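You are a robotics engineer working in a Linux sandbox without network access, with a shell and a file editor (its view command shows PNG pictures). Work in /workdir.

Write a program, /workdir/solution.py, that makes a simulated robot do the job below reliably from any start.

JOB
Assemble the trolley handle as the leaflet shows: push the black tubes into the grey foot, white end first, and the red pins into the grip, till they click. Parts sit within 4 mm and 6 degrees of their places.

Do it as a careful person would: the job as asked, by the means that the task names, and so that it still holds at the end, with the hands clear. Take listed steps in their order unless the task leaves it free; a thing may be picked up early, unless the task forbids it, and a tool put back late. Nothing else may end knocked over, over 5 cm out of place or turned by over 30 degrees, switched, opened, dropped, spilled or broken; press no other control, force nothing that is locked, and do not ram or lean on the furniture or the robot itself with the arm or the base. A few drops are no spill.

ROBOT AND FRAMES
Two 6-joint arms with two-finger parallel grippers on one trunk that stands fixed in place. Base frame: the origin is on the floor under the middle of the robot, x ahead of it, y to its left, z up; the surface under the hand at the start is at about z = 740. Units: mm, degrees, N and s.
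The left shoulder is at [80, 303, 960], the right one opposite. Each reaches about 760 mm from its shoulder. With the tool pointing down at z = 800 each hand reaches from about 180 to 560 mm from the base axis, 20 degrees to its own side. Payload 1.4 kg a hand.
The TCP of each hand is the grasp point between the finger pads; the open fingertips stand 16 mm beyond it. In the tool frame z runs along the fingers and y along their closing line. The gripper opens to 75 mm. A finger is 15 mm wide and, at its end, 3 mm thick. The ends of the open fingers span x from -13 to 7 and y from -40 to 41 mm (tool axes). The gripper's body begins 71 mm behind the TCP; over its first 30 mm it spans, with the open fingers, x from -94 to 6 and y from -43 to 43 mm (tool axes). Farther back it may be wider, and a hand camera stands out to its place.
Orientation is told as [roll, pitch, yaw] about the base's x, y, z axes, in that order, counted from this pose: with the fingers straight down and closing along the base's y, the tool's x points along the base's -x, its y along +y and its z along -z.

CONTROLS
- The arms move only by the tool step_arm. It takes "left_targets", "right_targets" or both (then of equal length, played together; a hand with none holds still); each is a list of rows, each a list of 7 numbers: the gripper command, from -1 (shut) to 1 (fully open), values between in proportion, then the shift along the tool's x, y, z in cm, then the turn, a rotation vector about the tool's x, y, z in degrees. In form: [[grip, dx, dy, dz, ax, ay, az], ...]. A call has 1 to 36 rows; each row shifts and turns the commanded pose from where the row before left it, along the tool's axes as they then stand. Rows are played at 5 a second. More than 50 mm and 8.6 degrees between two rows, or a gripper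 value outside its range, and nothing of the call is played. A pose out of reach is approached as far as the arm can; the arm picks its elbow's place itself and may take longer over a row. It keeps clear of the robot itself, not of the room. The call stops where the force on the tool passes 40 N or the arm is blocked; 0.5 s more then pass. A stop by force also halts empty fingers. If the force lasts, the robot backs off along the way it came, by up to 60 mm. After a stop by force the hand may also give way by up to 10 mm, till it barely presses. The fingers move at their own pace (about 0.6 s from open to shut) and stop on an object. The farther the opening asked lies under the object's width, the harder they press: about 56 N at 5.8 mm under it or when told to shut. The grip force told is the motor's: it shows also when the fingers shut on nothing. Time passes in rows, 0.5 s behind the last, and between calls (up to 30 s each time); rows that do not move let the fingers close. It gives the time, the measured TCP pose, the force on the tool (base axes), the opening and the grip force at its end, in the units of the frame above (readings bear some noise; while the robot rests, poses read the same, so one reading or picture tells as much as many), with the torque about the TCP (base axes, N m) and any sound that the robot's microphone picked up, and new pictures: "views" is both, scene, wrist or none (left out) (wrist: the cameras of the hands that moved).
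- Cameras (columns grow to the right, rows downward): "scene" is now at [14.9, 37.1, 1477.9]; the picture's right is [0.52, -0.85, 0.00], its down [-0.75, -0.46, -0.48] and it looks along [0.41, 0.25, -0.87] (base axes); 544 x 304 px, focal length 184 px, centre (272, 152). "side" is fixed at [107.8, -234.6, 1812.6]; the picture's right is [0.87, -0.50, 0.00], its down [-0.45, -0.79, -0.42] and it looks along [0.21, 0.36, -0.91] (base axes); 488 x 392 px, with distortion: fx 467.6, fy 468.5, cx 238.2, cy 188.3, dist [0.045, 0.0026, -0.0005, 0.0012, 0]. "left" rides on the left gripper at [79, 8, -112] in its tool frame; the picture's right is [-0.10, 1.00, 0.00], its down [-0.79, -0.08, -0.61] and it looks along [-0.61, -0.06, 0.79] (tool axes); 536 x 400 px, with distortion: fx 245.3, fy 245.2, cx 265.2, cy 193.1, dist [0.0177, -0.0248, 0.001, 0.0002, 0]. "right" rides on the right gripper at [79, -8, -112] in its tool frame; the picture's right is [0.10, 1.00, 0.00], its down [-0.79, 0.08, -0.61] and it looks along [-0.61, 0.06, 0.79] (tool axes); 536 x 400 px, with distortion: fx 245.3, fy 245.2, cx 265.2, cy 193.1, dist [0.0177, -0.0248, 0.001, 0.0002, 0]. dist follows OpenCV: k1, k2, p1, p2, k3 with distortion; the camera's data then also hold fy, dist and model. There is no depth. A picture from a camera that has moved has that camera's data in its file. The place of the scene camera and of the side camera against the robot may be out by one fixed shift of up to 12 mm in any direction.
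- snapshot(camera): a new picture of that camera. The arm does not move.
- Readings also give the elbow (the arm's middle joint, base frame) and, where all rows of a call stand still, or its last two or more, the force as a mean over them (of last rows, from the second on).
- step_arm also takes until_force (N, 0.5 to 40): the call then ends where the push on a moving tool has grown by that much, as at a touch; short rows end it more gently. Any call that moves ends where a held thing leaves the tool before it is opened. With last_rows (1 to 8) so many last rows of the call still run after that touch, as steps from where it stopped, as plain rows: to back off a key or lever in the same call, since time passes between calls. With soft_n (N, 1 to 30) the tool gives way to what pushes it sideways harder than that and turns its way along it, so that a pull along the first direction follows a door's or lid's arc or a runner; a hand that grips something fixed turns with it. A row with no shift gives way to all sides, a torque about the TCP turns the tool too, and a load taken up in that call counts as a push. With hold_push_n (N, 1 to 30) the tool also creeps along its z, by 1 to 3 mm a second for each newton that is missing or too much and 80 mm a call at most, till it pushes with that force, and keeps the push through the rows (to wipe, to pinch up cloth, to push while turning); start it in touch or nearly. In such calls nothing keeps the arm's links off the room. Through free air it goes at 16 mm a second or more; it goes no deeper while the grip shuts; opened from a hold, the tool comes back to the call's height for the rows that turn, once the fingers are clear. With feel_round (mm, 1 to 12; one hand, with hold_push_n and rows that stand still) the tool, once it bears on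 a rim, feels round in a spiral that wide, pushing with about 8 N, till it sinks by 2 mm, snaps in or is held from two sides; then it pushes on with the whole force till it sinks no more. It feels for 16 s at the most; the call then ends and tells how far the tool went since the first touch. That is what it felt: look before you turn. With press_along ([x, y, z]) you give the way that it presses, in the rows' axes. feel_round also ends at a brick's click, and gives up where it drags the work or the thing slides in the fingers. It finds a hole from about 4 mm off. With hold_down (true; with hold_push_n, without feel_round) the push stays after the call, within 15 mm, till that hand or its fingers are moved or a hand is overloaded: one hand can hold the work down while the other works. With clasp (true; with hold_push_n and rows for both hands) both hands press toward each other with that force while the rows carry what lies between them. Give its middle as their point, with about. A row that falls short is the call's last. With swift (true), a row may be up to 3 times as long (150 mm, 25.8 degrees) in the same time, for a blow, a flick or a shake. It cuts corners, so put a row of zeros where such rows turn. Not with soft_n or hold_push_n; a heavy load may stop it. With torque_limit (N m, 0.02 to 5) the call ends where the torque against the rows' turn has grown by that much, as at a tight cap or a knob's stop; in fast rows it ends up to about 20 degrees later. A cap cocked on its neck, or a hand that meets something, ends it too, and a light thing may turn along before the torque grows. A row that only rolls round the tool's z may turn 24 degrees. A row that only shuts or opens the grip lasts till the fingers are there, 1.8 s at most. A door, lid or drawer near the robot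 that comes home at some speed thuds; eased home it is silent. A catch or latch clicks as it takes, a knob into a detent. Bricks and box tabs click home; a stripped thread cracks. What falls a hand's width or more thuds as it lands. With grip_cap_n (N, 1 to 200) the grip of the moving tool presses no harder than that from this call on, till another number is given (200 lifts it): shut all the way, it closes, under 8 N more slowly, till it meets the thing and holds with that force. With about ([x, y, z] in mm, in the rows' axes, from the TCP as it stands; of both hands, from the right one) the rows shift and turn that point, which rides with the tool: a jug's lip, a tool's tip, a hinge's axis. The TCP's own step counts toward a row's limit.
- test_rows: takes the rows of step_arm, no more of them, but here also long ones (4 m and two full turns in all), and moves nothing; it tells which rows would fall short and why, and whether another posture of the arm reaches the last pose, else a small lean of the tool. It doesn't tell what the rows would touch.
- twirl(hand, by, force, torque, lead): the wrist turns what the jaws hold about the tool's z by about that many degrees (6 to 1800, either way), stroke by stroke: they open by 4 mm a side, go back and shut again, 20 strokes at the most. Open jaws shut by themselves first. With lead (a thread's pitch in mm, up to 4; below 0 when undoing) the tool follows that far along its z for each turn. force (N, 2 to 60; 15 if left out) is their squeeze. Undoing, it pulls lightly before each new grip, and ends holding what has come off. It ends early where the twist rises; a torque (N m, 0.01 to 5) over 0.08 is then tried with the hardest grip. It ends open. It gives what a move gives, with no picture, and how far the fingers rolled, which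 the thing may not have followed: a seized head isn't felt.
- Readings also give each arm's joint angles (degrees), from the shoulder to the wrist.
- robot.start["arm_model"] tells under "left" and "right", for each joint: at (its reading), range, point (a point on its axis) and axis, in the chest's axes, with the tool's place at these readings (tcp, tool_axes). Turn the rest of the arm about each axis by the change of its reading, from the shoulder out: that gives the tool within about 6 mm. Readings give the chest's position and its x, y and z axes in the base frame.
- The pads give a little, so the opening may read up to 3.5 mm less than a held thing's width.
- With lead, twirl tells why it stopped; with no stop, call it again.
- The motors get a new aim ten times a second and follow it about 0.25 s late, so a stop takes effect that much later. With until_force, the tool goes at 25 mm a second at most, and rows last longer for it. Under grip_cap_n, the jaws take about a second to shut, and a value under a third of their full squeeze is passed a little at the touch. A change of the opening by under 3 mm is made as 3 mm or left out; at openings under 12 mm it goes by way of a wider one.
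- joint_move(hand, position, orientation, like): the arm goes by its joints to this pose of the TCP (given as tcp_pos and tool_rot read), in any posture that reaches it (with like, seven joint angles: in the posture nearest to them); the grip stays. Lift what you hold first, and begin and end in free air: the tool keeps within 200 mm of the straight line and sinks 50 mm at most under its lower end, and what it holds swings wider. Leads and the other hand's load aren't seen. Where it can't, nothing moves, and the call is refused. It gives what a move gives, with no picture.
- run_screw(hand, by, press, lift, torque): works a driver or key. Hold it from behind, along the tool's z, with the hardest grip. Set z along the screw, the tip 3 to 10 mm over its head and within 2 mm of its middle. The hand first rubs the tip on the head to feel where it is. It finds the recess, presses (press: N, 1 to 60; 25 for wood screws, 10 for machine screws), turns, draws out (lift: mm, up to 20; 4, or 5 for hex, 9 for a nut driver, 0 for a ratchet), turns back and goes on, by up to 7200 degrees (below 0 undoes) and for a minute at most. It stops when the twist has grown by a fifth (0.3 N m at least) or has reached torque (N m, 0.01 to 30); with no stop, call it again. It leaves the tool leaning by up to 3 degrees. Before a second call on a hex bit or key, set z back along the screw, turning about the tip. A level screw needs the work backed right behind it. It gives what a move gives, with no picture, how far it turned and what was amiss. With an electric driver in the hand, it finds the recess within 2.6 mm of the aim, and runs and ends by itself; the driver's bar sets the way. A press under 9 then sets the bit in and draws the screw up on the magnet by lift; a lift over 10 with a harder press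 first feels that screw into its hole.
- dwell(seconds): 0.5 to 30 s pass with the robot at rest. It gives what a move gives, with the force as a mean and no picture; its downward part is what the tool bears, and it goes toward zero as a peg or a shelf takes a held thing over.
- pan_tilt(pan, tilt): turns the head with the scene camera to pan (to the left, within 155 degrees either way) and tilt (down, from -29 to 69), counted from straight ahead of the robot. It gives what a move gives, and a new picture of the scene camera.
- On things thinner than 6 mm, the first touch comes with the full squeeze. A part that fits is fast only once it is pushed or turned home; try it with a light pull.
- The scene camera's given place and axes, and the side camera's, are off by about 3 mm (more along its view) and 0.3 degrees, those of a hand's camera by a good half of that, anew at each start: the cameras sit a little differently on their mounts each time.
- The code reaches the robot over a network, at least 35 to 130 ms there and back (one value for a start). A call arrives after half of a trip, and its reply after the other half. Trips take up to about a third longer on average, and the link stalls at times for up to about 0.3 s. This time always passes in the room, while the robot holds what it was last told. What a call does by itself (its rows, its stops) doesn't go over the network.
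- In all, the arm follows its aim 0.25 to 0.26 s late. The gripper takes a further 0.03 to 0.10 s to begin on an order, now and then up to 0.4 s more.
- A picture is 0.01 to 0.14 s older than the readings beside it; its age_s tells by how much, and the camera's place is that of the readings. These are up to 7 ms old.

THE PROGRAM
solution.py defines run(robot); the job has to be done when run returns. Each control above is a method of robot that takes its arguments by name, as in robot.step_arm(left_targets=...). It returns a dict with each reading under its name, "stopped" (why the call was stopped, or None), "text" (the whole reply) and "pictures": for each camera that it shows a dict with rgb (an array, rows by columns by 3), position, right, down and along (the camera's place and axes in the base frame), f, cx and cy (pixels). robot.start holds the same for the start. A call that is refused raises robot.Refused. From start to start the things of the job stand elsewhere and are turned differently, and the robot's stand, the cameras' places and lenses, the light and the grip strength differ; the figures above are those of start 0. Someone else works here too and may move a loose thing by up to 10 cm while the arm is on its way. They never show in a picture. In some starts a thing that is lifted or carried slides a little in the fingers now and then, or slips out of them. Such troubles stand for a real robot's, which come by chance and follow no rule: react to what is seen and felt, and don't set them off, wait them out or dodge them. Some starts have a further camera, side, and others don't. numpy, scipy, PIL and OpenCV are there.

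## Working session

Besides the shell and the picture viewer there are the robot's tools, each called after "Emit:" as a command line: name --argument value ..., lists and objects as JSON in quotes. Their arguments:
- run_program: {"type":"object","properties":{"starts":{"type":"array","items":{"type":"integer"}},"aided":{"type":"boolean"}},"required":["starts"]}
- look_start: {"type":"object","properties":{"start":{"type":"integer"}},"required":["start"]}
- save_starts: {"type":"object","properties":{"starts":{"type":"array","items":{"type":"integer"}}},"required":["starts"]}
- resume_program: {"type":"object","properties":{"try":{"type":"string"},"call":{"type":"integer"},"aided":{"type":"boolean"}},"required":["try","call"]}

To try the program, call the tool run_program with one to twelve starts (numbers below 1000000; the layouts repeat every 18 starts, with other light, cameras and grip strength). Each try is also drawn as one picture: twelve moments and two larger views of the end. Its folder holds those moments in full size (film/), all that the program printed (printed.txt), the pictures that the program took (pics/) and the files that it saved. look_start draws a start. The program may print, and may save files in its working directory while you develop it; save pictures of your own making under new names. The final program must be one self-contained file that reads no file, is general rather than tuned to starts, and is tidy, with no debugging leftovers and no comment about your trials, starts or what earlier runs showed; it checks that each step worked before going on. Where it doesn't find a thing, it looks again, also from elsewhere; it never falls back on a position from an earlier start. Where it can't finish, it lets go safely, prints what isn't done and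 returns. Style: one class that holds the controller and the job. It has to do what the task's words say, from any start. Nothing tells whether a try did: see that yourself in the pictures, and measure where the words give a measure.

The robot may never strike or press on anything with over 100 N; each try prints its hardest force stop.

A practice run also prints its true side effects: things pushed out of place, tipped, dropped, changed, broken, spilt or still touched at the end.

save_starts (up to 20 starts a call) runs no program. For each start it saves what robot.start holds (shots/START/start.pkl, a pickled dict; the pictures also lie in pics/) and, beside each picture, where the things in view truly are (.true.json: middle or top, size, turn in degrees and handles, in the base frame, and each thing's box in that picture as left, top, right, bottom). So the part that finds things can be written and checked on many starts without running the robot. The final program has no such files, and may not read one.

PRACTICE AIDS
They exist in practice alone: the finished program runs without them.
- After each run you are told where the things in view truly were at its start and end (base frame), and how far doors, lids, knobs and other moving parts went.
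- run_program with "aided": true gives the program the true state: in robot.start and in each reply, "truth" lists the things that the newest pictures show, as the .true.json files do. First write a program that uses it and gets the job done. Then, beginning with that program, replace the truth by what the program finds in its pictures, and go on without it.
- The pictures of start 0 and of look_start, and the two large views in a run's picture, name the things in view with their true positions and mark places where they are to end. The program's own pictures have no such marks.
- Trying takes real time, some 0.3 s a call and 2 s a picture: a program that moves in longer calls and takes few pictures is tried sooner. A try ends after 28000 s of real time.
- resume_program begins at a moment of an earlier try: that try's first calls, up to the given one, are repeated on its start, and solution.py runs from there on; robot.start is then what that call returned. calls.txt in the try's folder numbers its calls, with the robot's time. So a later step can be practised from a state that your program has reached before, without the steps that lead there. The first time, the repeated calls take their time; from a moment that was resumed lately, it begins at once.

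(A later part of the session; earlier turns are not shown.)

```bash
cd /workdir && cat src/g_plan.py
```

```text
    # ---- finding things

    def overview(self, names):
        """Look over the whole table with the head, the free hands out of the way."""
        for hand in HANDS:
            if not self.load_of(hand):
                self.park(hand)
        self.take(self.call('pan_tilt', pan=0, tilt=58))
        self.read_scene(names)

    def peek(self, hand, point, yaw=0.0, distance=230.0, first=(), lean=0.0, margin=20.0):
        """Bring a hand's camera over a point and study the picture."""
        world, plate, eye = self.surroundings(hand), faces_of([BASE_PLATE]), self.pose(hand + ' eye', hand)[:3, 3]
        angles = sorted(product(range(-135, 136, 15), (0, -20, 20, 40, 55)), key=lambda v: abs(v[0] - yaw) + 2 * abs(v[1] - lean))
        poses = (pointing(*point, swing, tilt) @ shift(*-eye - distance * np.array([-0.36, 0, 0.93])) for swing, tilt in angles)
        poses = (T for T in poses if T[2, 3] > TABLE + 60 and not ray_hits(plate, apply(T, eye), point[None], 1, 20)[0])
        free = (T for T in poses if self.spare(hand, T) > 8 and self.room(hand, T, self.frames[hand].width, world) > margin)
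        for T in islice(free, 5):
            way = self.way_to(hand, T)
            if way:
                self.travel(hand, T, way)
                view = self.look(hand, first)
                if any(self.frames[name].seen == view.clock for name in self.known()):
                    self.note_mat(view)
                return view
        return None

    def nearer_hand(self, point):
        free = [hand for hand in HANDS if not self.load_of(hand)]
        hand = max(free, key=lambda hand: SIDE[hand] * (point[1] - 100))
        self.make_way(hand)
        if self.frames[hand].width > 5:
            self.set_jaws(hand, 0)
        return hand

    def doubtful(self, names=THINGS):
        return [name for name in names if self.frames[name].seen <= self.frames[name].missed and self.frames[name].parent is None]

    def survey(self):
        """Find all things, and learn both arms' errors from several views of them."""
        self.overview(THINGS)
        for number, name in enumerate(sorted(self.known(), key=lambda name: (self.pose(name)[1, 3] < 100, THINGS.index(name)))):
            point = self.pose(name)[:3, 3]
            hand = self.nearer_hand(point)
            self.peek(hand, point, (0, 50, -50, -85)[number % 4] * SIDE[hand], 300 if kind_of(name) != 'pin' and number % 4 == 0 else 230)
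        self.search(self.doubtful())

    def search(self, names):
        """Seek lost things: where they were, from the head, and then all over the table."""
        spots = [self.pose(name)[:3, 3] for name in names if self.frames[name].T is not None]
        spots += [None] + [np.array([x, y, TABLE]) for x in (195, 385, 575) for y in (450, 270, 90, -90, -270, -450)]
        while spots and self.doubtful(names):
            spot = spots.pop(0)
            if spot is None:
                lost = self.doubtful(names)
                for name in lost:
                    self.put(name, None, None, np.zeros(6))
                self.overview(lost)
                spots = [self.pose(name)[:3, 3] for name in lost if self.frames[name].T is not None] + spots
                continue
            view = self.peek(self.nearer_hand(spot), spot, distance=280)
            for name in self.doubtful(names) if view else []:
                if self.refind(view, name):
                    body = self.frames[name].shape.bulk
                    self.fixtures = [solid for solid in self.fixtures if distance_to(body, apply(inv(self.pose(name)), [solid.mean(0)]))[0] > 35]
        lost = [name for name in self.doubtful(names) if name in PARTS]
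        if lost:
            raise Trouble('cannot find ' + ', '.join(lost))

    # ---- taking and laying down

    def holds(self, name, places=None, tilts=(0, 15, -15, 30, -30, 40), sides=(0, 180), leans=(0,)):
        """Ways to hold a part. G is the TCP in its frame once gripped; the hand, which may lean, comes by way of `over` and `near` to `at`."""
        shape, found = self.frames[name].shape, []
        for (x, y, yaw, width), tilt, side in product(places or PLACES[kind_of(name)], tilts, sides):
            reach = shape.rest * (0.93 if shape.colour == 'red' else 2 / 3) - 5.5 * abs(np.sin(np.radians(tilt)))
            G = pointing(x, y, 0, yaw + side, tilt) @ shift(0, 0, reach / np.cos(np.radians(tilt)) - 15.5)
            if min(distance_to(shape.bulk, self.fingers(G @ shift(error), width + 2)).min() for error in (-4, 4)) > 0:
                for lean in leans:
                    askew = shift(0, 0, abs(lean) / 6) @ turn('y', lean)
                    near, over = shift(0, 0, 2 * shape.rest + 4), shift(2 * lean, 0, HOVER - 1.2 * abs(lean))
                    found.append(NS(G=G, at=askew @ G, near=askew @ near @ G, over=askew @ over @ G, width=width, across=int(yaw == 0),
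                                    cost=np.hypot(x, y) / 25 + 4 * (abs(x) == SOCKET and yaw == 0) + abs(tilt) / 10 + (tilt < 0) + abs(lean) + 6 * (shape.colour == 'red' and yaw == 0)))
        return found

    def rate(self, hand, hold, T, world):
        """What speaks against holding a part that lies at T in this way, and how far the jaws may open there."""
        poses = T @ np.array([hold.at, hold.near, hold.over])
        spare = self.spare(hand, poses).min()
        mishaps = sum(np.abs(to_twist(inv(P) @ poses[0])).max() < 12 for P in self.failed_grasps)
        for gap in (11, 7, 4) if spare > 2 and mishaps < 2 else ():
            room = min(self.room(hand, P, hold.width + 2 * gap, world) for P in poses)
            if room > (6 if gap > 4 else 1.5):
                return (11 - gap) + max(8 - room, 0) + max(15 - spare, 0) / 2 + 7 * mishaps, hold.width + 2 * gap
        return np.inf, 0

    def clear_of_body(self, hand, hold, T):
        """Whether the robot lets a hand come down to a hold near its own trunk, with something to spare."""
        over, ready = T @ hold.over, ready_pose(hand, TABLE + 120)
        if over[0, 3] > NEAR_BODY:
            return True
        self.make_way(hand)
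        if abs(self.frames[hand].width - NARROW) > 4:
            self.set_jaws(hand, NARROW)
        down = [shift(-5) @ T @ (A + share * (B - A)) for A, B in ((hold.over, hold.near), (hold.near, hold.at)) for share in (0, 0.33, 0.67, 1)]
        return self.allowed(hand, glide(hand, self.pose(hand), ready, 90) + glide(hand, ready, shift(NEAR_BODY - over[0, 3]) @ over, 90) + down)

    def ranked(self, hand, holds, T, world):
        """The holds that will do for a part at T, the best first."""
        queue, holds = [], sorted(holds, key=lambda hold: -hold.cost)
        while queue or holds:
            if holds and (not queue or holds[-1].cost < queue[0].total):
                hold = holds.pop()
                cost, opening = self.rate(hand, hold, T, world)
                if opening:
                    insort(queue, NS(**{**vars(hold), 'total': hold.cost + cost, 'opening': opening}), key=lambda hold: hold.total)
            else:
                yield queue.pop(0)

    def best_hold(self, hand, holds, T, world):
        return next((hold for hold in islice(self.ranked(hand, holds, T, world), 12) if self.clear_of_body(hand, hold, T)), None)

    def change(self, name, before):
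        """The farthest that any point of a thing has gone since it was thought to be at a pose."""
        points = self.frames[name].shape.skin
        return np.linalg.norm(apply(self.pose(name), points) - apply(before, points), axis=1).max()

    def grasp(self, hand, name, holds):
        """Close a hand on a part in the best of some ways, looking before each step. A way that fails is shunned."""
        for _ in range(4):
            before = self.pose(name)
            hold = self.best_hold(hand, holds, before, self.surroundings(hand, [name]))
            if hold is None:
                break
            try:
                if self.come_over(hand, name, hold):
                    return self.close_on(hand, name, hold)
            except Trouble:
                self.failed_grasps.append(before @ hold.at)
                raise
        raise Trouble('no way to take the %s' % name)

    def come_over(self, hand, name, hold):
        """Open a hand over a part, and tell whether the hold still suits it as it is seen from there."""
        before = self.pose(name)
        if (before @ hold.over)[0, 3] > NEAR_BODY:
            self.grip[hand] = 1.0
        self.travel(hand, before @ hold.over)
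        if self.look(hand, self.members(name)).clock > self.frames[name].seen:
            raise Trouble('the %s is not where it was' % name)
        return self.change(name, before) < 10 and self.rate(hand, hold, self.pose(name), self.surroundings(hand, [name]))[1] > 0

    def close_on(self, hand, name, hold):
        thing = self.frames[name]
        self.grip[hand] = hold.opening / 37.5 - 1
        T = self.pose(name) @ hold.near
        self.move(hand, T)
        self.settle(hand, T, tolerance=2)
        before = self.pose(name)
        if self.look(hand, self.members(name)).clock > thing.seen or self.change(name, before) > 8:
            raise Trouble('the %s has moved' % name)
        T = self.pose(name) @ hold.at
        self.move(hand, T, 6)
        self.settle(hand, T, tolerance=1.6)
        self.frames[hand].hold = hold
        self.set_jaws(hand, 0)
        if not -4.5 < self.frames[hand].width - hold.width < 4:
            thing.missed = self.reply['clock']
            raise Trouble('the jaws did not close on the %s' % name)
        thing.T = thing.T @ hold.at @ inv(hold.G)
        self.attach(name, hand)
        sigma = np.full(6, FREE)
        sigma[[hold.across, 4 - hold.across, 5]] = 0.3, 0.5, 0.3
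        self.loosen(name, np.where(sigma < FREE, [2, 2, 0, 1, 1, 1.5], [0.5, 0.5, 0.5, 0.3, 0.3, 0.3]))
        self.constrain(name, hand, inv(hold.G), sigma)

    def lift(self, hand, name):
        arm = self.frames[hand]
        arm.burden = self.pose(name, hand)[:3, 3]
        self.move(hand, self.pose(hand) @ inv(arm.hold.at) @ (0.15 * arm.hold.at + 0.85 * arm.hold.over), 12)
        self.check_hold(hand, name)

    def check_hold(self, hand, name, insist=True):
        """See that a carried part is still between the fingers, and where."""
        for slack in (2.5, 7):
            if not self.gripped(hand):
                raise Trouble('the %s slipped out' % name)
            self.slacken(name, slack, slack)
            if self.look(hand, [name]).clock == self.frames[name].seen:
                return
        if insist:
            raise Trouble('the %s has shifted in the fingers' % name)

    def gripped(self, hand):
        return self.frames[hand].width > self.frames[hand].hold.width - 4.5

    def tool_for(self, hand, name, T):
        """Where the tool has to be for the part that it holds to be at T."""
        return T @ inv(self.pose(name, hand))

    def release(self, hand):
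        """Open a hand a little, leave what it held to the table, and go up."""
        arm = self.frames[hand]
        arm.burden = None
        self.follow({hand: [self.pose(hand)] * 3})
        if self.grip[hand] == -1 and arm.width > 3:
            self.set_jaws(hand, max(arm.width + 8, min(arm.hold.opening, arm.hold.width + 14)))
        for name in self.load_of(hand):
            if self.root(name) == name and self.frames[name].line is not None:
                self.leave_in_line(name)
            elif self.root(name) == name:
                self.attach(name, None)
                self.loosen(name, [1, 1, 3, 1.5, 1.5, 0.6])
                self.rest_on_table(name)
                if kind_of(name) == 'pin':
                    self.lay(name, self.pose(name), 4, 20)
        self.move(hand, shift(0, 0, HOVER) @ self.pose(hand))

    def leave_in_line(self, name):
        """An entered part rides with the foot, and only its depth is open."""
        x = self.frames[name].line
        gap = max(self.offset(name, x)[1], 0)
        T, play = inv(self.pose('foot')) @ self.seat(name, x, gap), dict(outer=0.8, inner=gap / 300).get(kind_of(name), 0)
        sigma = [0.3 + play, 4 if kind_of(name) in ('inner', 'pin') else 1.5, 0.3 + play, 0.15 + play / 2, 0.3, 0.15 + play / 2]
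        self.put(name, 'foot', T @ shift(0, 0, -2 * play) @ turn('x', play), sigma)

    def rest_on_table(self, name):
        """A thing lies flat; the foot tips forward onto its tubes' ends while neither a hand nor the bezel holds them up."""
        T, kinds = self.pose(name), [kind_of(member) for member in self.members(name)]
        sag = 1.15 * (kinds[-1] == 'outer' and name == 'foot' and not self.holder(name))
        T = flat(T[0, 3], T[1, 3], TABLE + self.frames[name].shape.rest + sag / 3, yaw_of(T)) @ turn('x', sag)
        self.constrain(name, None, T, [FREE, FREE, 0.15, 0.15, 0.2, FREE])

    def shift_part(self, hand, name, hold, T):
        """Carry a part to a place on the table."""
        self.make_way(hand)
        self.grasp(hand, name, [hold])
        self.lift(hand, name)
        self.lay_down(hand, name, T)

    def lay_down(self, hand, name, T):
        self.travel(hand, self.tool_for(hand, name, shift(0, 0, HOVER - 10) @ T))
        self.check_hold(hand, name, insist=False)
        self.move(hand, self.tool_for(hand, name, shift(0, 0, 6) @ T))
        self.settle(hand, self.tool_for(hand, name, shift(0, 0, 6) @ T), tolerance=2)
        self.move(hand, self.tool_for(hand, name, shift(0, 0, -2) @ T), 3)
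        self.release(hand)
        self.look(hand, [name])

    def let_go(self, hand):
        """Empty a hand without harm, whatever it was doing, and raise it."""
        arm = self.frames[hand]
        name = next((self.root(name) for name in self.load_of(hand)), None)
        if name and not self.gripped(hand) and self.frames[name].line is None:
            T = self.pose(name)
            self.attach(name, None)
            self.lay(name, T, 8, 6)
            self.frames[name].missed, arm.burden = self.reply['clock'], None
        elif name and arm.burden is not None:
            self.make_way(hand)
            T, world = self.pose(name), self.surroundings(hand, [name])
            spots = self.spots(name, flat(T[0, 3], T[1, 3], 0, yaw_of(T)), ())
            for spot in spots[self.spare(hand, spots @ arm.hold.G) > 5][:200]:
                if self.room(hand, spot @ arm.hold.G, arm.width + 14, world) > 4:
                    return self.lay_down(hand, name, spot)
        if self.pose(hand)[2, 3] < TABLE + 70:
            self.release(hand)

    # ---- making room

    def open_ground(self, but, keep_out=()):
        """For each cell of the table, how far it is from the table's edge, from ground not yet seen and from anything on it."""
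        free = self.table & (self.mat | self.surveyed)
        for solid in [*self.fixtures, *keep_out]:
            cv2.fillConvexPoly(free, cv2.convexHull(np.stack(cell_of(solid)[::-1], -1).astype(np.int32)), 0)
        for name in self.known():
            if name not in but:
                footprint(self.frames[name].shape, self.pose(name), free, value=0)
        return cv2.distanceTransform(free, cv2.DIST_L2, 5) * CELL

    def spots(self, name, near, keep_out):
        """Free places for a part on the table, by how little they differ from a wanted pose."""
        shape, ground = self.frames[name].shape, self.open_ground([name], keep_out)
        steps = np.array([(x, y) for x in range(-450, 451, 25) for y in range(-750, 751, 25)])
        middles, poses, costs = apply(near, np.c_[steps, np.zeros(len(steps))])[:, :2], [], []
        far = np.min([np.linalg.norm(middles - arm_base(hand)[:2, 3], axis=1) for hand in HANDS], 0)
        for swing in (0, 15, -15, 30, -30, 50, -50, 70, -70, 90, -90, 120, -120, 150, -150, 180):
            T = flat(0, 0, TABLE + shape.rest, yaw_of(near) + swing)
            room = ground[cell_of(middles[:, None] + apply(T, shape.skin[shape.skin[:, 2] > 0])[:, :2])].min(1)
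            for k in np.flatnonzero((room > 16) & (middles[:, 0] > 235)):
                poses.append(shift(*middles[k]) @ T)
                costs.append(np.hypot(*steps[k]) / 50 + abs(swing) / 12 + max(36 - room[k], 0) / 4 + max(far[k] - 470, 0) / 10)
        return np.array(poses).reshape(-1, 4, 4)[np.argsort(costs)]

    def relocate(self, name, spots, next_holds=()):
        """Move a part to the first of some spots that a free hand can serve and, if asked, the right hand can take it from."""
        world, now = self.surroundings(None, [name]), self.pose(name)
        holds = self.holds(name, leans=(0, 8, -8, 16, -16, 22, -22) if kind_of(name) in ('outer', 'inner') and now[0, 3] < 270 else (0,))
        if next_holds and len(spots):
            spots = spots[self.spare('right', spots[:, None] @ np.array([hold.over for hold in next_holds])).max(1) > 8]
        picks = []
        for hand in HANDS if len(spots) else ():
            within = [hold for hold in holds if not self.load_of(hand) and self.spare(hand, spots[::len(spots) // 1500 + 1] @ hold.G).max() > 5]
            tried = (hold for hold in islice(self.ranked(hand, within, now, world), 150) if self.clear_of_body(hand, hold, now))
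            picks += [(hold.total, hand, hold, self.spare(hand, spots @ hold.G) > 5) for hold in islice(tried, 24)]
        picks.sort(key=lambda pick: pick[0])
        options = sorted((total + 2 * np.log(1 + k), k, i) for i, (total, _, _, reached) in enumerate(picks) for k in np.flatnonzero(reached)[:60])
        for _, k, i in options[:400]:
            hand, hold = picks[i][1:3]
            upright = NS(at=hold.G, near=shift(0, 0, HOVER / 2) @ hold.G, over=shift(0, 0, HOVER) @ hold.G, width=hold.width)
            if self.rate(hand, upright, spots[k], world)[0] < 8 and self.clear_of_body(hand, upright, spots[k]):
                if not next_holds or self.best_hold('right', next_holds, spots[k], world):
                    self.shift_part(hand, name, hold, spots[k])
                    return True
        return False

    def drag(self, name):
        """Draw a part that no hand can take toward one of them, with the shut fingertips pressed on its top. Tells whether there was a way."""
        thing, T, world, ground = self.frames[name], self.pose(name), self.surroundings(None, [name]), self.open_ground([name])
        points, options = apply(T, [(x, y, thing.shape.rest) for x, y in TOPS[kind_of(name)]]), []
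        for hand, point, swing in product([hand for hand in HANDS if not self.load_of(hand)], points, (0, 25, -25, 50, -50)):
            way = turn('z', swing)[:3, :2] @ (ready_pose(hand, 0)[:2, 3] - point[:2])
            way *= 110 / np.linalg.norm(way)
            if ground[cell_of(apply(T, thing.shape.skin)[:, None] + np.outer((0.3, 0.65, 1), way))].min() > 6:
                for yaw, tilt, roll in product(range(-180, 180, 30), (15, 35, 45, 55), (0, 90, -90)):
                    start = pointing(*point, yaw, tilt) @ turn('z', roll) @ shift(0, 0, -16)
                    poses = np.array([shift(0, 0, 25) @ start, start, shift(*way) @ start])
                    spare = self.spare(hand, poses).min()
                    if spare > 8:
                        options.append((abs(swing) / 5 + tilt / 5 + max(25 - spare, 0), hand, poses, way))
        for _, hand, (over, start, end), way in sorted(options, key=lambda option: option[0])[:60]:
            if min(self.room(hand, P, 0, world) for P in (start, end)) < 8:
                continue
            self.make_way(hand)
            self.set_jaws(hand, 0)
            route = self.way_to(hand, over)
            if route and self.allowed(hand, sum(route, []) + [start, end]):
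                self.travel(hand, over, route)
                self.look(hand, [name])
                start = self.pose(name) @ inv(T) @ start
                self.move(hand, shift(0, 0, 4) @ start, 5)
                self.settle(hand, shift(0, 0, 4) @ start, (0, 0, 16), 2)
                thing.missed = self.reply['clock']
                poses = [shift(*way * share) @ start for share in np.r_[0, 0, 0, np.linspace(0, 1, 16), 1, 1]]
                forces = np.r_[2, 4, np.full(17, 5), 2, 0]
                self.follow({hand: poses}, {hand: [wrench(P, apply(P, (0, 0, 16)), (0, 0, -force)) for P, force in zip(poses, forces)]})
                self.move(hand, shift(0, 0, 30) @ self.pose(hand))
                thing.T, thing.missed = shift(*way / 2) @ thing.T, self.reply['clock']
                self.search([name])
                return True
        return False
```

```bash
cd /workdir && cat src/h_job.py src/i_run.py
```

```text
    # ---- where to build

    def lane(self, kind, x, site):
        """The ground that a part covers on its way to its seat, with room for the fingers."""
        (y, depth), (_, half, back, front) = SEATS[kind], np.abs(np.array(self.shapes[kind].boxes)).max(0)
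        return apply(site, block((x - half - 22, x + half + 22), (y - depth - back - 45, y + front), (-13, 13)))

    def joining_holds(self, name, deep=False):
        """How the right hand holds a part to put it on: tubes from behind, with the camera looking along them."""
        kind = kind_of(name)
        if kind in ('bezel', 'grip'):
            return self.holds(name, [place for place in PLACES[kind] if abs(place[0]) < 20], (0, 15, -15), (0,))
        if kind == 'pin':
            return self.holds(name, PLACES[kind][:1], (48,), (0,)) + self.holds(name, PLACES[kind][:1], (-35,), (180,))
        ys = (-90, -70, -45) if kind == 'outer' else (-118,) if deep else (15, -15, 45, -45)
        holds = self.holds(name, [(0, y, 90, PLACES[kind][0][3]) for y in ys], (20, 30, 10, 38) if deep and kind == 'inner' else (38, 30, 20, 10), (0,))
        for number, hold in enumerate(holds):
            hold.cost = 2 * (number // 4) + number % 4
        return holds

    def stations(self):
        """Where the hands have to go during the assembly: for each step the hand, and the poses that would do in the foot's frame."""
        steps = [('left', [pointing(x, 3, 7)]) for x in (-30, 30)]
        for kind, x in STEPS:
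            name, (y, depth) = next(name for name in PARTS if kind_of(name) == kind), SEATS[kind]
            if kind == 'pin':
                G = self.joining_holds(name)[-1].G
                steps.append(('right', [shift(0, SEATS['grip'][0], 0) @ pin_seat(x, 35, spin) @ G for spin in range(0, 360, 15)]))
                continue
            for gap, deep in ((0, True), (depth + 25, False)):
                steps.append(('right', [shift(x, y - gap, 30) @ hold.G for hold in self.joining_holds(name, deep)[:3]]))
            if kind == 'outer':
                steps.append(('right', [shift(x, y, 15) @ G for G in self.pressing_holds(name)]))
        return [(hand, np.array(poses)) for hand, poses in steps]

    def choose_site(self):
        """The place for the foot from which both hands reach all that is to come, with little to clear away."""
        sites = np.array([flat(x, y, TABLE + 13, yaw) for x in range(300, 561, 15) for y in range(-45, 391, 15) for yaw in range(-45, 46, 5)])
        stations = [(hand, poses, self.spare(hand, sites[:, None] @ poses)) for hand, poses in self.stations()]
        spare = np.min([spares.max(1) for _, _, spares in stations], 0)
        points = np.array([(x, y, 0, 1) for x in range(-95, 96, 19) for y in range(-515, 46, 14)]).T
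        cells = cell_of(np.swapaxes(sites @ points, 1, 2))
        room = self.open_ground(PARTS)[cells].min(1)
        cost = np.maximum(25 - spare, 0) / 4 + np.maximum(35 - room, 0) / 8 + np.maximum(370 - sites[:, 0, 3], 0) / 25 + 100 * ((spare < 5) | (room < 10))
        for name in PARTS[1:]:
            cost += grown(footprint(self.frames[name].shape, self.pose(name), np.zeros_like(self.table)), 6)[cells].max(1)
        world = self.surroundings(None, PARTS)
        for k in np.argsort(cost)[:(cost < 100).sum()]:
            if all(any(self.room(hand, T, 40, world) > 12 for T in sites[k] @ poses[spares[k] > 5]) for hand, poses, spares in stations):
                return sites[k]
        raise Trouble('no room to build the handle')

    def make_room(self, area, but):
        """Move the loose parts that lie in an area out of the whole working zone."""
        body = faces_of([area])
        for name in PARTS[1:]:
            if self.loose(name) and name not in but and distance_to(body, apply(self.pose(name), self.frames[name].shape.skin)).min() < 0:
                T = self.pose(name)
                near = flat(T[0, 3], T[1, 3], 0, yaw_of(self.site) if kind_of(name) != 'pin' else -45)
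                spots = self.spots(name, near, [area, apply(self.site, block((-110, 110), (-530, 60), (-13, 13)))])
                soon = self.joining_holds(name) if kind_of(name) in ('inner', 'grip', 'pin') else ()
                if not (soon and self.relocate(name, spots, soon) or self.relocate(name, spots)):
                    self.drag(name)
                    raise Trouble('cannot move the %s out of the way' % name)

    def place_foot(self):
        self.site = self.choose_site()
        self.make_room(apply(self.site, block((-110, 110), (-45, 60), (-13, 13))), [])
        if not self.relocate('foot', self.site[None]):
            self.drag('foot')
            raise Trouble('cannot bring the foot to its place')

    def fetch(self, name, holds, staging):
        """Get a part into the right hand, by way of a place on the table where it cannot be taken as it lies."""
        for _ in range(5):
            if self.best_hold('right', holds, self.pose(name), self.surroundings(None, [name])):
                self.park('left')
                self.grasp('right', name, holds)
                self.lift('right', name)
                return
            spots = self.spots(name, staging, ())
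            if not (self.relocate(name, spots, holds) or self.relocate(name, spots) or self.drag(name)):
                break
        raise Trouble('cannot get the %s into the right hand' % name)

    # ---- pushing parts together

    def seat(self, name, x, gap=0.0):
        """Where a part is to end on the line at x, or a gap short of that."""
        if kind_of(name) == 'pin':
            return self.pose('grip') @ pin_seat(x, gap, self.frames[name].spin)
        return self.pose('foot') @ shift(x, SEATS[kind_of(name)][0] - gap, 0)

    def nose(self, name):
        """The point, in a part's frame, that enters first."""
        return np.array([0, np.array(self.frames[name].shape.boxes)[:, 3].max(), 0])

    def offset(self, name, x):
        """Where a part's nose is against its seat: across, how far it has still to go, and up."""
        return (apply(inv(self.seat(name, x)) @ self.pose(name), self.nose(name)) - self.nose(name)) * (1, -1, 1)

    def brace(self, force):
        """The wrench with which the left hand holds the foot down."""
        anchor = self.frames['left'].anchor
        return wrench(anchor, anchor[:3, 3] + 3 * self.pose('foot')[:3, 1], (0, 0, -force))

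    def steady(self, x):
        """Take hold of the foot with the left hand, near the line of the push, and press it level to the table."""
        if self.holder('foot') != 'left':
            holds = self.holds('foot', [(x * share, 2.85, 0, 34.3) for share in (0.46, 0.3, 0)], (0, 12, -12), (0,))
            self.grasp('left', 'foot', [NS(**{**vars(hold), 'cost': abs(hold.G[0, 3] - x) / 5 + hold.cost}) for hold in holds])
            T = self.pose('foot')
            anchor = self.frames['left'].anchor = self.tool_for('left', 'foot', flat(T[0, 3], T[1, 3], TABLE + 13, yaw_of(T)))
            self.follow({'left': [anchor] * 7}, {'left': np.outer([0.2, 0.4, 0.6, 0.8, 1, 1, 1], self.brace(HOLD_DOWN))})
            self.loosen('foot', [0.3, 0.3, 1, 0.6, 0.6, 0.2])
            self.rest_on_table('foot')

    def watch(self, name):
        """Look at the work with the cameras of the hands that are on it."""
        if not self.gripped('right'):
            raise Trouble('the %s slipped out' % name)
        hands = HANDS[::-1]
        self.step({hand: [[self.grip[hand]] + [0.0] * 6] for hand in hands}, views='wrist')
        self.loosen('foot', [0.2, 0.2, 0.2, 0.1, 0.1, 0.1])
        self.rest_on_table('foot')
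        for slack in (0.1 if kind_of(name) == 'pin' else 0.4, 3, 7):
            self.slacken(name, slack, slack)
            for hand in hands:
                self.study(hand, self.members('foot') + [name])
            if self.frames[name].missed < self.reply['clock'] or self.frames[name].seen == self.reply['clock']:
                break

    def aim(self, name, x, gap, aside):
        """Bring the part in the right hand in line with its seat, but for a small offset across and up."""
        for _ in range(4):
            self.watch(name)
            goal = self.seat(name, x, gap) @ shift(aside[0], 0, aside[1])
            corners = self.nose(name) + block((-SOCKET, SOCKET) if x == 0 else [0], [0], [0])
            if np.linalg.norm((apply(inv(goal) @ self.pose(name), corners) - corners) * (1, 0.3, 1), axis=1).max() < 0.9:
                break
            T = self.tool_for('right', name, goal)
            self.move('right', T, 4)
            self.settle('right', T, apply(self.pose(name, 'right'), self.nose(name)), 0.8)

    def press(self, T, line, stroke, force, skew=(0, 0)):
        """Lead the right hand on from T along the y of a line, while its push rises and eases off again and the left hand bears against it."""
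        point, way, push = line[:3, 3], line[:3, 1], line[:3, :3] @ (skew[0], 1, skew[1])
        rise = np.linspace(0, 1, int(np.clip(max(abs(stroke), force) / 3, 4, 22)) + 1)[1:]
        forces = force * np.r_[rise, 1, 1, 1, np.linspace(1, 0, 2 + int(force / 4))[1:]]
        ways = {'right': [shift(*way * stroke * min((k + 1) / len(rise), 1)) @ T for k in range(len(forces))]}
        pushes = {'right': [wrench(T, point, force * push) for T, force in zip(ways['right'], forces)]}
        if self.holder('foot') == 'left':
            anchor = self.frames['left'].anchor
            ways['left'] = [anchor] * len(forces)
            pushes['left'] = [wrench(anchor, point, -0.6 * force * way) + self.brace(HOLD_DOWN + 0.4 * force) for force in forces]
        self.follow(ways, pushes)

    def shove(self, name, x, gap, force, aside=(0, 0)):
        """Lead the held part along its line to a gap from its seat. Gives how far it went."""
        start = self.offset(name, x)[1]
        line = self.seat(name, x, start) @ shift(aside[0], 0, aside[1])
        self.press(self.tool_for('right', name, line), line, start - gap, force)
        self.slacken(name, *((0.1, 0.5) if kind_of(name) == 'pin' else (0.3, 1.2)))
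        return start - self.offset(name, x)[1]

    def engage(self, name, x):
        """Find the mouth with the part's nose and enter it.

        A tube is aimed high, since the soft wrist dips it at a touch; the bezel and the grip glide in on the table.
        """
        depth, high = SEATS[kind_of(name)][1], dict(outer=1.5, inner=0.8, pin=0).get(kind_of(name), 3)
        firm, least = (4, 5.5) if kind_of(name) == 'pin' else (0.8, 8.5)
        for across, up in ((0, 0), (0, 0), (0, 1.5), (1.5, 0), (-1.5, 0), (0, -1.5), (1.5, 1.5), (-1.5, 1.5), (1.5, -1.5), (-1.5, -1.5)):
            self.aim(name, x, depth + 4, (across, high + up * (x != 0)))
            for way_in, force in ((3, 0), (8, 0.3), (14, firm)):
                height = up - 2 if x == 0 else (up + high) * (force == 0)
                self.shove(name, x, depth - way_in, force, (across, height))
                if self.offset(name, x)[1] > depth - way_in + 5.5:
                    break
            self.watch(name)
            offset = self.offset(name, x)
            if offset[1] < depth - least and np.abs(offset[::2]).max() < 3:
                self.frames[name].line, self.frames['right'].burden, self.snapped = x, None, False
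                return
            self.shove(name, x, depth + 6, 0)
        raise Trouble('the %s does not find its way in' % name)

    def slide(self, name, x, goal):
        """Push an entered part on to about a gap from its seat, no harder than it takes."""
        force = 1.5
        while self.offset(name, x)[1] > goal + 5:
            if force > 17:
                raise Trouble('the %s sticks' % name)
            step = min(self.offset(name, x)[1] - goal, 45)
            if self.shove(name, x, self.offset(name, x)[1] - step, force) < step / 2:
                force += 3
                self.watch(name)

    def push_home(self, name, x):
        """Press a part that has no latch till it goes no farther."""
        for force in (4, 7, 9, 11):
            if self.shove(name, x, min(self.offset(name, x)[1] - 2, 0), force) < 1 and force > 4:
                break

    def pressing_holds(self, name):
        """Where the shut fingertips go to press: into a black tube's open end, or onto a pin's head."""
        if kind_of(name) == 'pin':
            return [shift(0, -15.5, 0) @ turn('y', spin) @ turn('x', -90) @ turn('y', -tilt) @ shift(-5 * (tilt > 0), 0, -16)
                    for tilt in (0, 12, 22, 32) for spin in range(0, 360, 30)]
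        return [pointing(0, -110, 0, 90 + swing, tilt) @ turn('z', roll) @ shift(0, 0, -16)
                for tilt in (55, 50, 45) for swing, roll in ((0, 90), (-12, 85), (-24, 80))]

    def snap_home(self, name, x):
        """Press a black tube or a pin from behind till it snaps in: harder each time, and against any drift of the fingertips."""
        thing, world = self.frames[name], self.surroundings('right', [name])
        ways = [(min(self.spare('right', self.pose(name) @ G), 20) - number / 10, G) for number, G in enumerate(self.pressing_holds(name))
                if self.room('right', self.seat(name, x) @ G, 0, world) > 4]
        spare, G = max(ways, key=lambda way: way[0], default=(0, None))
        if spare < 2:
            self.make_room(apply(self.seat(name, x), block((-50, 130), (-260, -115), (-13, 13))), [])
            raise Trouble('no way to press the %s' % name)
        self.set_jaws('right', 0)
        self.travel('right', shift(0, 0, 12) @ self.pose(name) @ shift(0, -25, 0) @ G)
        skew = np.array([0, -0.07 * (kind_of(name) == 'outer')])
        for force in (18, 23, 27, 31) if kind_of(name) == 'outer' else (13, 18, 24, 30):
            for gap in (14, 11, 0):
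                if self.look('right', self.members(name)).clock == thing.missed:
                    raise Trouble('the %s is not where it was' % name)
                T = self.pose(name) @ shift(0, -gap, 0) @ G
                self.move('right', T, 5)
                if gap:
                    self.settle('right', T, (0, 0, 16))
            line = shift(*apply(T, (0, 0, 16)) - self.seat(name, x)[:3, 3]) @ self.seat(name, x)
            try:
                self.press(T, line, max(self.offset(name, x)[1], 2), force, skew)
            finally:
                if self.snapped:
                    self.put(name, 'foot', inv(self.pose('foot')) @ self.seat(name, x), [0.2, 0.3, 0.2, 0.1, 0.1, 0.1])
                    thing.home = True
            skew -= np.clip(apply(inv(line) @ self.pose('right'), (0, 0, 16))[::2] / 80, -0.08, 0.08)
            self.move('right', self.pose(name) @ shift(0, -16, 0) @ G, 5)
            if self.snapped:
                return self.move('right', shift(0, 0, 30) @ self.pose('right'))
            self.loosen(name, [0, 2, 0, 0, 0, 0])
        raise Trouble('the %s does not snap in' % name)

    def review(self, name):
        """Look from above how far an entered part is from its seat. One that is not on its line counts as loose again."""
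        thing = self.frames[name]
        for yaw, doubt in ((45, 3), (0, 8), (80, 15)):
            self.loosen(name, [0, doubt, 0, 0, 0, 0])
            rear = apply(self.pose(name), (0, np.array(thing.shape.boxes)[:, 2].min() + 15, 0))
            view = self.peek('right', rear, yaw, 190, self.members(name))
            if view and thing.seen == view.clock:
                return self.offset(name, thing.line)[1]
        self.attach(name, None)
        thing.line, thing.home, thing.missed = None, False, self.reply['clock']
        raise Trouble('the %s is not on its line' % name)

    def reaching(self, name, x, start, end, deep=False):
        """The holds with which the right hand can lead a part from one gap to another, at a cost where they barely can."""
        way = np.array([shift(0, 0, up) @ self.seat(name, x, gap) for gap, up in ((start, HOVER * (not deep)), (end, 0), (end, HOVER))])
        holds = self.joining_holds(name, deep)
        for hold in holds:
            hold.spare = self.spare('right', way @ hold.G)
            hold.cost += max(20 - hold.spare.min(), 0) / 2
        return [hold for hold in holds if hold.spare[:2].min() > 3]

    def enter(self, name, x):
        """Bring a tube, the bezel or the grip, and start it on its way."""
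        kind, (y, depth) = kind_of(name), SEATS[kind_of(name)]
        self.make_room(self.lane(kind, x, self.pose('foot')), [name])
        self.fetch(name, self.reaching(name, x, depth + 20, depth - 30), self.seat(name, x, depth + 30))
        self.travel('right', self.tool_for('right', name, shift(0, 0, 25) @ self.seat(name, x, depth + (55 if kind == 'outer' else 20))))
        self.check_hold('right', name)
        self.steady(x)
        self.move('right', self.tool_for('right', name, shift(0, 0, 4) @ self.seat(name, x, depth + 15)))
        self.engage(name, x)
        self.slide(name, x, self.frames['right'].hold.G[1, 3] + y - SEATS['bezel'][0] + 60 if kind == 'inner' else 2)

    def best_spin(self, name, x, G):
        """How a pin held at G is best turned about its axis on its way into a hole: a rating, negative if no turn will do, and the turn."""
        world, ways = self.surroundings(None, [name]), [(-1, 0)]
        for spin in range(0, 360, 10):
            tools = self.pose('grip') @ np.array([pin_seat(x, gap, spin) for gap in (8, 30, 55)]) @ G
            spare = self.spare('right', tools).min()
            if spare > 3:
                room = min(self.room('right', T, 13, world) for T in tools)
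                ways.append((min(spare, 30) / 5 + min(room, 8) - 100 * (room < 2), spin))
        return max(ways)

    def enter_pin(self, name, x):
        """Stand a pin in its hole in the grip, deep enough to pass the silver tube's wall. The left camera watches its tip."""
        thing, T, holds = self.frames[name], self.pose(name), self.joining_holds(name)
        for hold in holds:
            hold.cost = 14 - self.best_spin(name, x, hold.G)[0]
        self.fetch(name, [hold for hold in holds if hold.cost < 14], flat(T[0, 3], T[1, 3], 0, -70))
        rating, thing.spin = self.best_spin(name, x, self.pose('right', name))
        if rating < 0:
            raise Trouble('no way to stand the %s in its hole' % name)
        self.travel('right', self.tool_for('right', name, self.seat(name, x, 55)))
        self.check_hold('right', name)
        self.move('right', self.tool_for('right', name, self.seat(name, x, 32)), 6)
        self.set_jaws('left', 0)
        self.loosen(name, [0.3, 0.3, 0.3, 2, 0, 2], shift(0, -10, 0))
        for distance in (190, 230, 280):
            if self.peek('left', self.seat(name, x, 5)[:3, 3], -40, distance, self.members('foot') + [name], 40, 35):
                break
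        self.engage(name, x)
        self.slide(name, x, 6)

    def join(self, name, x):
        """Put a part in its place and see that it is home."""
        thing, kind = self.frames[name], kind_of(name)
        latches, slack = kind in ('outer', 'pin'), 4 if kind == 'inner' else 2.5
        if thing.line is None:
            (self.enter_pin if kind == 'pin' else self.enter)(name, x)
            if x != 0:
                self.release('right')
        elif self.review(name) < slack and (thing.home or not latches):
            return
        if kind == 'pin':
            self.park('left')
            return self.snap_home(name, x)
        self.steady(x)
        if latches:
            self.snap_home(name, x)
        else:
            if self.holder(name) != 'right':
                self.grasp('right', name, self.reaching(name, x, 0, 0, True))
                self.slide(name, x, 8)
            self.push_home(name, x)
            self.release('right')
        self.release('left')
        if not latches and self.review(name) > slack:
            raise Trouble('the %s is not home' % name)

    # ---- the job

    def attempt(self, step, *args):
        """Do a step; after trouble, free the hands, find what has moved, and try again."""
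        self.failed_grasps = []
        for tries_left in range(7, -1, -1):
            try:
                if self.troubled:
                    self.recover()
                return step(*args)
            except Trouble as why:
                print('Trouble: %s' % why)
                self.troubled = True
                if not tries_left:
                    raise

    def recover(self):
        for hand in reversed(HANDS):
            self.let_go(hand)
            if self.frames[hand].adrift:
                self.set_command(hand)
        self.search(self.doubtful(PARTS))
        self.troubled = False

    def fit_next(self, kind, x):
        """Fill a place with the part that is already on its way there, or else with the nearest of its kind."""
        names = [name for name in PARTS if kind_of(name) == kind and self.frames[name].line in (None, x)]
        name = min(names, key=lambda name: (self.frames[name].line is None, np.linalg.norm((self.pose(name) - self.seat(name, x))[:2, 3])))
        self.join(name, x)
        self.frames[name].home = True

    def inspect(self):
        """See that the parts fitted last have not undone the others."""
        for name in ('bezel', 'grip', 'pin 1', 'pin 2'):
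            self.snapped = False
            self.join(name, self.frames[name].line)

    def clear_hands(self):
        for hand in reversed(HANDS):
            self.let_go(hand)
            self.park(hand)

    def assemble(self):
        try:
            self.attempt(self.survey)
            self.attempt(self.place_foot)
            for kind, x in STEPS:
                self.attempt(self.fit_next, kind, x)
            self.attempt(self.inspect)
        except Trouble:
            print('Not done: %s not seen to be home.' % (', '.join(name for name in PARTS[1:] if not self.frames[name].home) or 'all is fitted, but'))
        try:
            self.attempt(self.clear_hands)
        except Trouble:
            print('Not done: the hands could not be parked.')
```

```bash
cd /workdir && cat dev/harness.py tmp/main.py dev/mock.py dev/common.py sm.sh nt.sh; cat dev/plan_map.py
```

```text
# ================= practice harness (not part of the final program)
import pickle, time, traceback, os, sys
np.set_printoptions(precision=1, suppress=True, linewidth=220)
KIND = {'handle foot': 'foot', 'guide bezel': 'bezel', 'hand grip': 'grip', 'outer tube': 'outer', 'inner tube': 'inner', 'lock pin': 'pin', 'pin block': 'block'}
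class Spy:
    Refused = Exception
    def __init__(s, robot, n=0):
        s.robot, s.n, s.start, s.log = robot, n, robot.start, []
        s.Refused = getattr(robot, 'Refused', Exception)
        s.keep('start', {}, robot.start)
    def keep(s, name, kw, r):
        s.log.append((s.n, name, kw, {**r, 'pictures': {k: {a: b for a, b in p.items() if a != 'rgb'} for k, p in r.get('pictures', {}).items()}}))
    def __getattr__(s, name):
        def call(**kw):
            r = getattr(s.robot, name)(**kw); s.n += 1; s.keep(name, kw, r); return r
        return call
LOG = []
def note(*a):
    LOG.append(' '.join(str(x) for x in a))
def state_of(a):
    st = {k: v for k, v in vars(a).items() if k not in ('robot', 'views', 'shapes', 'frames', 'reply', 'finger_skin', 'arm_skin')}
    st['frames'] = {k: {x: y for x, y in vars(f).items() if x != 'shape'} for k, f in a.frames.items()}
    return st
def restore(a, st):
    st = pickle.loads(pickle.dumps(st))
    for k, f in st.pop('frames').items(): vars(a.frames[k]).update(f)
    vars(a).update(st)
def checkpoint(a, tag):
    pickle.dump((a.robot.n, state_of(a)), open(f'ck_{tag}.pkl', 'wb')); note('CK', tag, 'call', a.robot.n, 't', a.reply['clock'])
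def truth_of(a, name):
    T = a.pose(name); c = [t for t in a.reply.get('truth', []) if KIND.get(t['name']) == kind_of(name)]
    return min(c, key=lambda t: np.linalg.norm(np.array(t['centre']) - T[:3, 3])) if c else None
def tell(a, *names):
    out = ''
    for n in names:
        t = truth_of(a, n); T = a.pose(n)
        out += f" | {n} est {T[:3, 3]} y{yaw_of(T):.1f}" + (f" true {t['centre']} y{t['yaw']} t{t.get('tilt')} z{t['foot_top_z']}" if t else '')
    return out
def traced(cls, names):
    for n in names:
        def wrapit(f, n):
            def g(self, *args, **kw):
                note(f'[{self.robot.n} {self.reply["clock"]:.0f}s]', n, *[x for x in args if isinstance(x, (str, int, float))])
                return f(self, *args, **kw)
            return g
        if hasattr(cls, n): setattr(cls, n, wrapit(getattr(cls, n), n))
def drive(robot, body, ck=None):
    n, st = pickle.load(open(ck, 'rb')) if ck else (0, None)
    spy = Spy(robot, n); t0 = time.process_time()
    if ck:
        first = dict(robot.start, pictures={})
        a = Assembler(NS(start=first)); a.robot = spy; restore(a, st); a.take(first)
    else:
        a = Assembler(spy)
    try:
        body(a)
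    except Exception:
        tb = traceback.extract_tb(sys.exc_info()[2]); print('EXC', repr(sys.exc_info()[1]), ' > '.join(f'{f.name}:{f.lineno}' for f in tb if f.name != 'g'))
    note('cpu', round(time.process_time() - t0))
    checkpoint(a, 'end')
    pickle.dump(spy.log, open('log.pkl', 'wb')); open('notes.txt', 'w').write('\n'.join(LOG) + '\n')
def status(a, name, x, tag=''):
    r = a.reply; rel = to_twist(inv(a.seat(name, x)) @ a.pose(name)); extra = [l for l in r['text'].split('\n') if 'click' in l or 'sound' in l or 'heard' in l]
    note(tag, f'[{a.robot.n}]', 'off', a.offset(name, x), 'rot', rel[3:], 'FR', r['right_ft_force'], 'FL', r['left_ft_force'], 'w', r['left_gripper_width'], r['right_gripper_width'], *extra)
def truth_rel(a, name, x):
    f, t = truth_of(a, 'foot'), truth_of(a, name)
    if f and t:
        d = apply(inv(flat(*f['centre'], f['yaw'])), t['centre']); s = a.spread(name, 'foot')
        note('     true', d, 'yaw', t['yaw'], f['yaw'], 'z', t['foot_top_z'], f['foot_top_z'], 'est', a.pose(name, 'foot')[:3, 3], 'sd', np.sqrt(np.diag(s)).round(2).tolist())
_print = print
def print(*a):
    note('PRINT', *a); _print(*a)
traced(Assembler, ['survey', 'search', 'grasp', 'release', 'shift_part', 'overview', 'fetch', 'recover', 'join', 'engage', 'slide', 'push_home', 'snap_home', 'set_command', 'inspect'])
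class Dbg:
    def shove(a, name, x, gap, force, *r):
        d = _shove(a, name, x, gap, force, *r); status(a, name, x, f'shove {gap:.0f} {force}'); return d
    def press(a, T, line, stroke, force, *r):
        _press(a, T, line, stroke, force, *r)
        if r: note(f'press [{a.robot.n}]', force, 'skew', r[0] * 100, 'stroke %.1f' % stroke, 'tips', apply(inv(line) @ a.pose('right'), (0, 0, 16)), 'SNAP' * a.snapped)
    def watch(a, name):
        _watch(a, name); truth_rel(a, name, 0)
    def review(a, name):
        g = _review(a, name); note('review', name, round(g, 1)); truth_rel(a, name, 0); return g
_shove, _watch, _press, _review = Assembler.shove, Assembler.watch, Assembler.press, Assembler.review
Assembler.shove, Assembler.watch, Assembler.press, Assembler.review = Dbg.shove, Dbg.watch, Dbg.press, Dbg.review
def body(a):
    if a.site is None:
        a.attempt(a.survey); checkpoint(a, 'survey')
        a.attempt(a.place_foot); note('site', a.site[:3, 3], yaw_of(a.site)); checkpoint(a, 'foot')
    for k, (kind, x) in enumerate(STEPS):
        if not any(a.frames[n].home and a.frames[n].line == x and kind_of(n) == kind for n in PARTS):
            a.attempt(a.fit_next, kind, x); checkpoint(a, f'{k}{kind}')
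    a.attempt(a.inspect); checkpoint(a, 'inspect'); a.attempt(a.clear_hands); print('DONE')
def run(robot): drive(robot, body)
exec(open('/workdir/dev/common.py').read())
class Mock(Assembler):
    """kinematic stand-in: commands are reached at once, everything is seen."""
    def boot(s):
        s.robot=NS(n=0); s.tests=0
        for h in HANDS:
            if not hasattr(s.frames[h],'burden'): s.frames[h].burden=None
        return s
    def follow(s,ways,pushes=None):
        s.robot.n+=1
        for h,p in ways.items():
            arm=s.frames[h]; sp=s.spare(h,np.array(p)).min()
            if sp<-3: note('!! spare',h,sp.round(1))
            arm.q=arm.aim=s.joints_for(h,p[-1],np.zeros(6))[0]; arm.load=own_weight(h,joint_frames(h,arm.q)); arm.errors[12:]=0; s.pose_arm(h); s.command[h]=forward(h,arm.q)
            arm.width=(s.grip[h]+1)*37.5 if s.grip[h]>-1 else arm.width
    def settle(s,*a,**k): pass
    def set_jaws(s,h,w):
        s.grip[h]=w/37.5-1; s.frames[h].width=w if w>0 else getattr(s,'next_width',0)
    def best_hold(s,*a):
        h=super().best_hold(*a)
        if h: s.next_width=h.width
        return h
    def look(s,h,first=()):
        s.robot.n+=1; s.reply['clock']+=1
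        for n in s.known(): s.frames[n].seen=s.reply['clock']
        return NS(clock=s.reply['clock'])
    def allowed(s,h,poses):
        s.tests+=1; plate=faces_of([BASE_PLATE])
        for T in poses:
            F=joint_frames(h,s.true_joints(h,T))
            if distance_to(plate,apply(F[3],s.arm_skin[1][1])).min()<27 or distance_to(plate,apply(F[6],s.arm_skin[5][1])).min()<20 or s.spare(h,T)<-5: return False
        return True
import pickle,glob,time,sys,os
os.environ['OMP_NUM_THREADS']='1'
SRC=''.join(open(f).read() for f in sorted(glob.glob('/workdir/src/*.py')))+open('/workdir/dev/harness.py').read()
open('/workdir/tmp/SRC.py','w').write(SRC)
exec(compile(SRC,'/workdir/tmp/SRC.py','exec'))
def truth_parts(truth):
    out=[]
    for t in truth:
        k=KIND.get(t['name'])
        if k:
            T=flat(t['centre'][0],t['centre'][1],t['centre'][2],t['yaw']+dict(grip=90,block=90,pin=90).get(k,0))
            if k=='grip': T=T@shift(0,1.5,0)
            out.append((k,T))
    return out
def survey_log(s): return pickle.load(open(glob.glob(f'/workdir/runs/00[89]_start{s}/log.pkl')[0],'rb'))
def all_truth(L):
    d={}
    for l in L:
        for t in l.get('truth',[]): d[(t['name'],round(t['centre'][0]/8),round(t['centre'][1]/8))]=t
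    return truth_parts(d.values())
def compare(a,tr,show=True):
    pairs=[]
    for n in a.known():
        T=a.pose(n); c=[TT for k,TT in tr if k==kind_of(n)]
        if c: pairs.append((n,T,min(c,key=lambda TT:np.linalg.norm(TT[:2,3]-T[:2,3]))))
    good=[p for p in pairs if a.frames[p[0]].seen>=0] or pairs
    A=np.array([p[1][:2,3] for p in good]);B=np.array([p[2][:2,3] for p in good]); ca,cb=A.mean(0),B.mean(0)
    z=((B-cb)@[1,1j]*np.conj((A-ca)@[1,1j])).sum(); G=flat(*cb,0,np.degrees(np.angle(z)))@shift(*-ca,0)
    o=f'gauge {(cb-ca).round(0)} {np.degrees(np.angle(z)):.1f} |'
    for n,T,TT in pairs:
        e=to_twist(inv(TT)@G@T); yw=wrap(yaw_of(G@T)-yaw_of(TT),180 if kind_of(n) in('inner','block') else 360)
        o+=f" {n[:2]}{'' if a.frames[n].seen>=0 else '?'}{'!' if a.frames[n].missed>a.frames[n].seen else ''} {np.linalg.norm(e[:2]):.1f}/{yw:.0f}"
    return o+' missing '+str([n for n in THINGS if n not in a.known()])*(len(a.known())<10)
def overlay(a,view,scale=2,gamma=0.7,names=None):
    im=cv2.resize((255*(view.rgb[...,::-1]/255)**gamma).astype(np.uint8),None,fx=scale,fy=scale,interpolation=cv2.INTER_CUBIC)
    for n in names or a.known():
        sh=a.frames[n].shape; sh.outline=getattr(sh,'outline',sh.body)
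        e=visible_edges(view,sh,inv(a.camera(view))@a.pose(n),a.in_the_way(view,[n]))
        if e is None: continue
        ok=a.frames[n].seen==view.clock
        for u,b in zip(e.pixel,e.border): cv2.circle(im,tuple((((u+0.5)*scale-0.5)*8).astype(int)),5,((0,255,255) if b else (0,160,0)) if ok else (0,0,255),-1,cv2.LINE_AA,3)
    return im[::-1,::-1] if view.hand else im
def load(run,tag='end',cls=None):
    d=glob.glob(f'/workdir/runs/{run}*')[0] if not run.startswith('/') else run
    n,st=pickle.load(open(f'{d}/ck_{tag}.pkl','rb')); L=pickle.load(open(f'{d}/log.pkl','rb'))
    r=[l[3] for l in L if l[0]<=n and 'clock' in l[3]][-1]; r=dict(r,pictures={})
    a=(cls or Assembler)(NS(start=r)); restore(a,st); a.reply=r; a.log=L
    return a
class Done(BaseException): pass
class Replay:
    """plays back the logged replies of a run, with its pictures"""
    Refused=Exception
    def __init__(s,run,stop=10**9):
        from PIL import Image
        s.d=glob.glob(f'/workdir/runs/{run}')[0]; s.L=pickle.load(open(f'{s.d}/log.pkl','rb')); s.i=0; s.stop=stop; s.n=s.L[0][0]; s.files={}
        for cam in ('left','right','scene','side'):
            idx=[i for i,l in enumerate(s.L) if cam in l[3].get('pictures',{})]; fs=sorted(glob.glob(f'{s.d}/pics/*_{cam}.png'),key=lambda f:int(f.split('/')[-1].split('_')[0]))
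            for i,f in zip(idx[::-1],fs[::-1]): s.files[i,cam]=f
        s.start=s.get(0)
    def get(s,i):
        r=s.L[i][3]
        return {**r,'pictures':{c:{**p,'rgb':cv2.imread(s.files[i,c])[...,::-1].copy()} for c,p in r.get('pictures',{}).items() if (i,c) in s.files}}
    def __getattr__(s,name):
        def call(**kw):
            s.i+=1
            if s.i>=len(s.L) or s.L[s.i][0]>s.stop: raise Done()
            if s.L[s.i][1]!=name: print('replay diverged at',s.L[s.i][0],name,s.L[s.i][1]); raise Done()
            s.n=s.L[s.i][0]
            return s.get(s.i)
        return call
def replay(run,stop=10**9,hook=None):
    """run that try's own solution.py on its logged replies; hook(ns) may patch it first. Gives the namespace, with the controller as A"""
    R=Replay(run,stop); ns={}; src=open(f'{R.d}/solution.py').read(); exec(compile(src,f'{R.d}/solution.py','exec'),ns)
    init=ns['Assembler'].__init__
    def keep(a,robot): ns['A']=a; init(a,robot)
    ns['Assembler'].__init__=keep; ns['checkpoint']=lambda *a:None; ns['R']=R
    if hook: hook(ns)
    cwd=os.getcwd(); os.makedirs('/tmp/rp',exist_ok=True); os.chdir('/tmp/rp')
    try: ns['run'](R)
    except Done: pass
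    os.chdir(cwd); return ns
#!/bin/sh
# summary of a run: checkpoints with call numbers, presses, troubles
for d in /workdir/runs/$1*; do echo "$(basename $d): $(grep -E '^CK|^PRINT|SNAP|^review' $d/notes.txt | sed -E 's/^CK (\S+) call ([0-9]+).*/\1@\2/; s/^PRINT (Trouble: )?(.*)/<\2>/; s/^press \[[0-9]+\] ([0-9]+).*/snap\1/; s/^review (\S\S)\S*( [12])? /r\1/' | cut -c1-150 | tr '\n' ' ')"; done
#!/bin/sh
d=$(ls -d /workdir/runs/${1:-[0-9]}* | tail -1); echo $d; grep -v '^ *\(~\|\^\)' $d/notes.txt | tail -${2:-60} | cut -c1-${3:-260}
def plan_map(a,extra=(),sc=0.7,out='/workdir/tmp/v.png'):
    W,H=int(1700*sc),int(1100*sc); im=np.full((H,W,3),255,np.uint8)
    def px(p): p=np.asarray(p); return np.c_[(850-p[:,1])*sc,(1050-p[:,0])*sc].astype(np.int32)
    def poly(p,c,t=-1):
        h=cv2.convexHull(px(p)); cv2.fillConvexPoly(im,h,c) if t<0 else cv2.polylines(im,[h],True,c,t)
    poly(outline_of(cv2.findNonZero(a.table)),(240,220,190))
    for w in a.walls: poly(w,(120,120,120),2)
    for f in a.fixtures: poly(f,(150,200,150))
    poly(BASE_PLATE,(0,0,0),1)
    for n in a.known():
        for s in a.frames[n].shape.bulk.solids: poly(apply(a.pose(n),s),(0,0,200) if 'pin' in n else (70,70,70))
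    for e in extra: poly(e,(0,140,255),1)
    for h in HANDS:
        c=tuple(px([arm_base(h)[:2,3]])[0].tolist()); cv2.circle(im,c,4,(255,0,0),-1); cv2.circle(im,c,int(600*sc),(255,150,150),1)
    cv2.imwrite(out,im)
```

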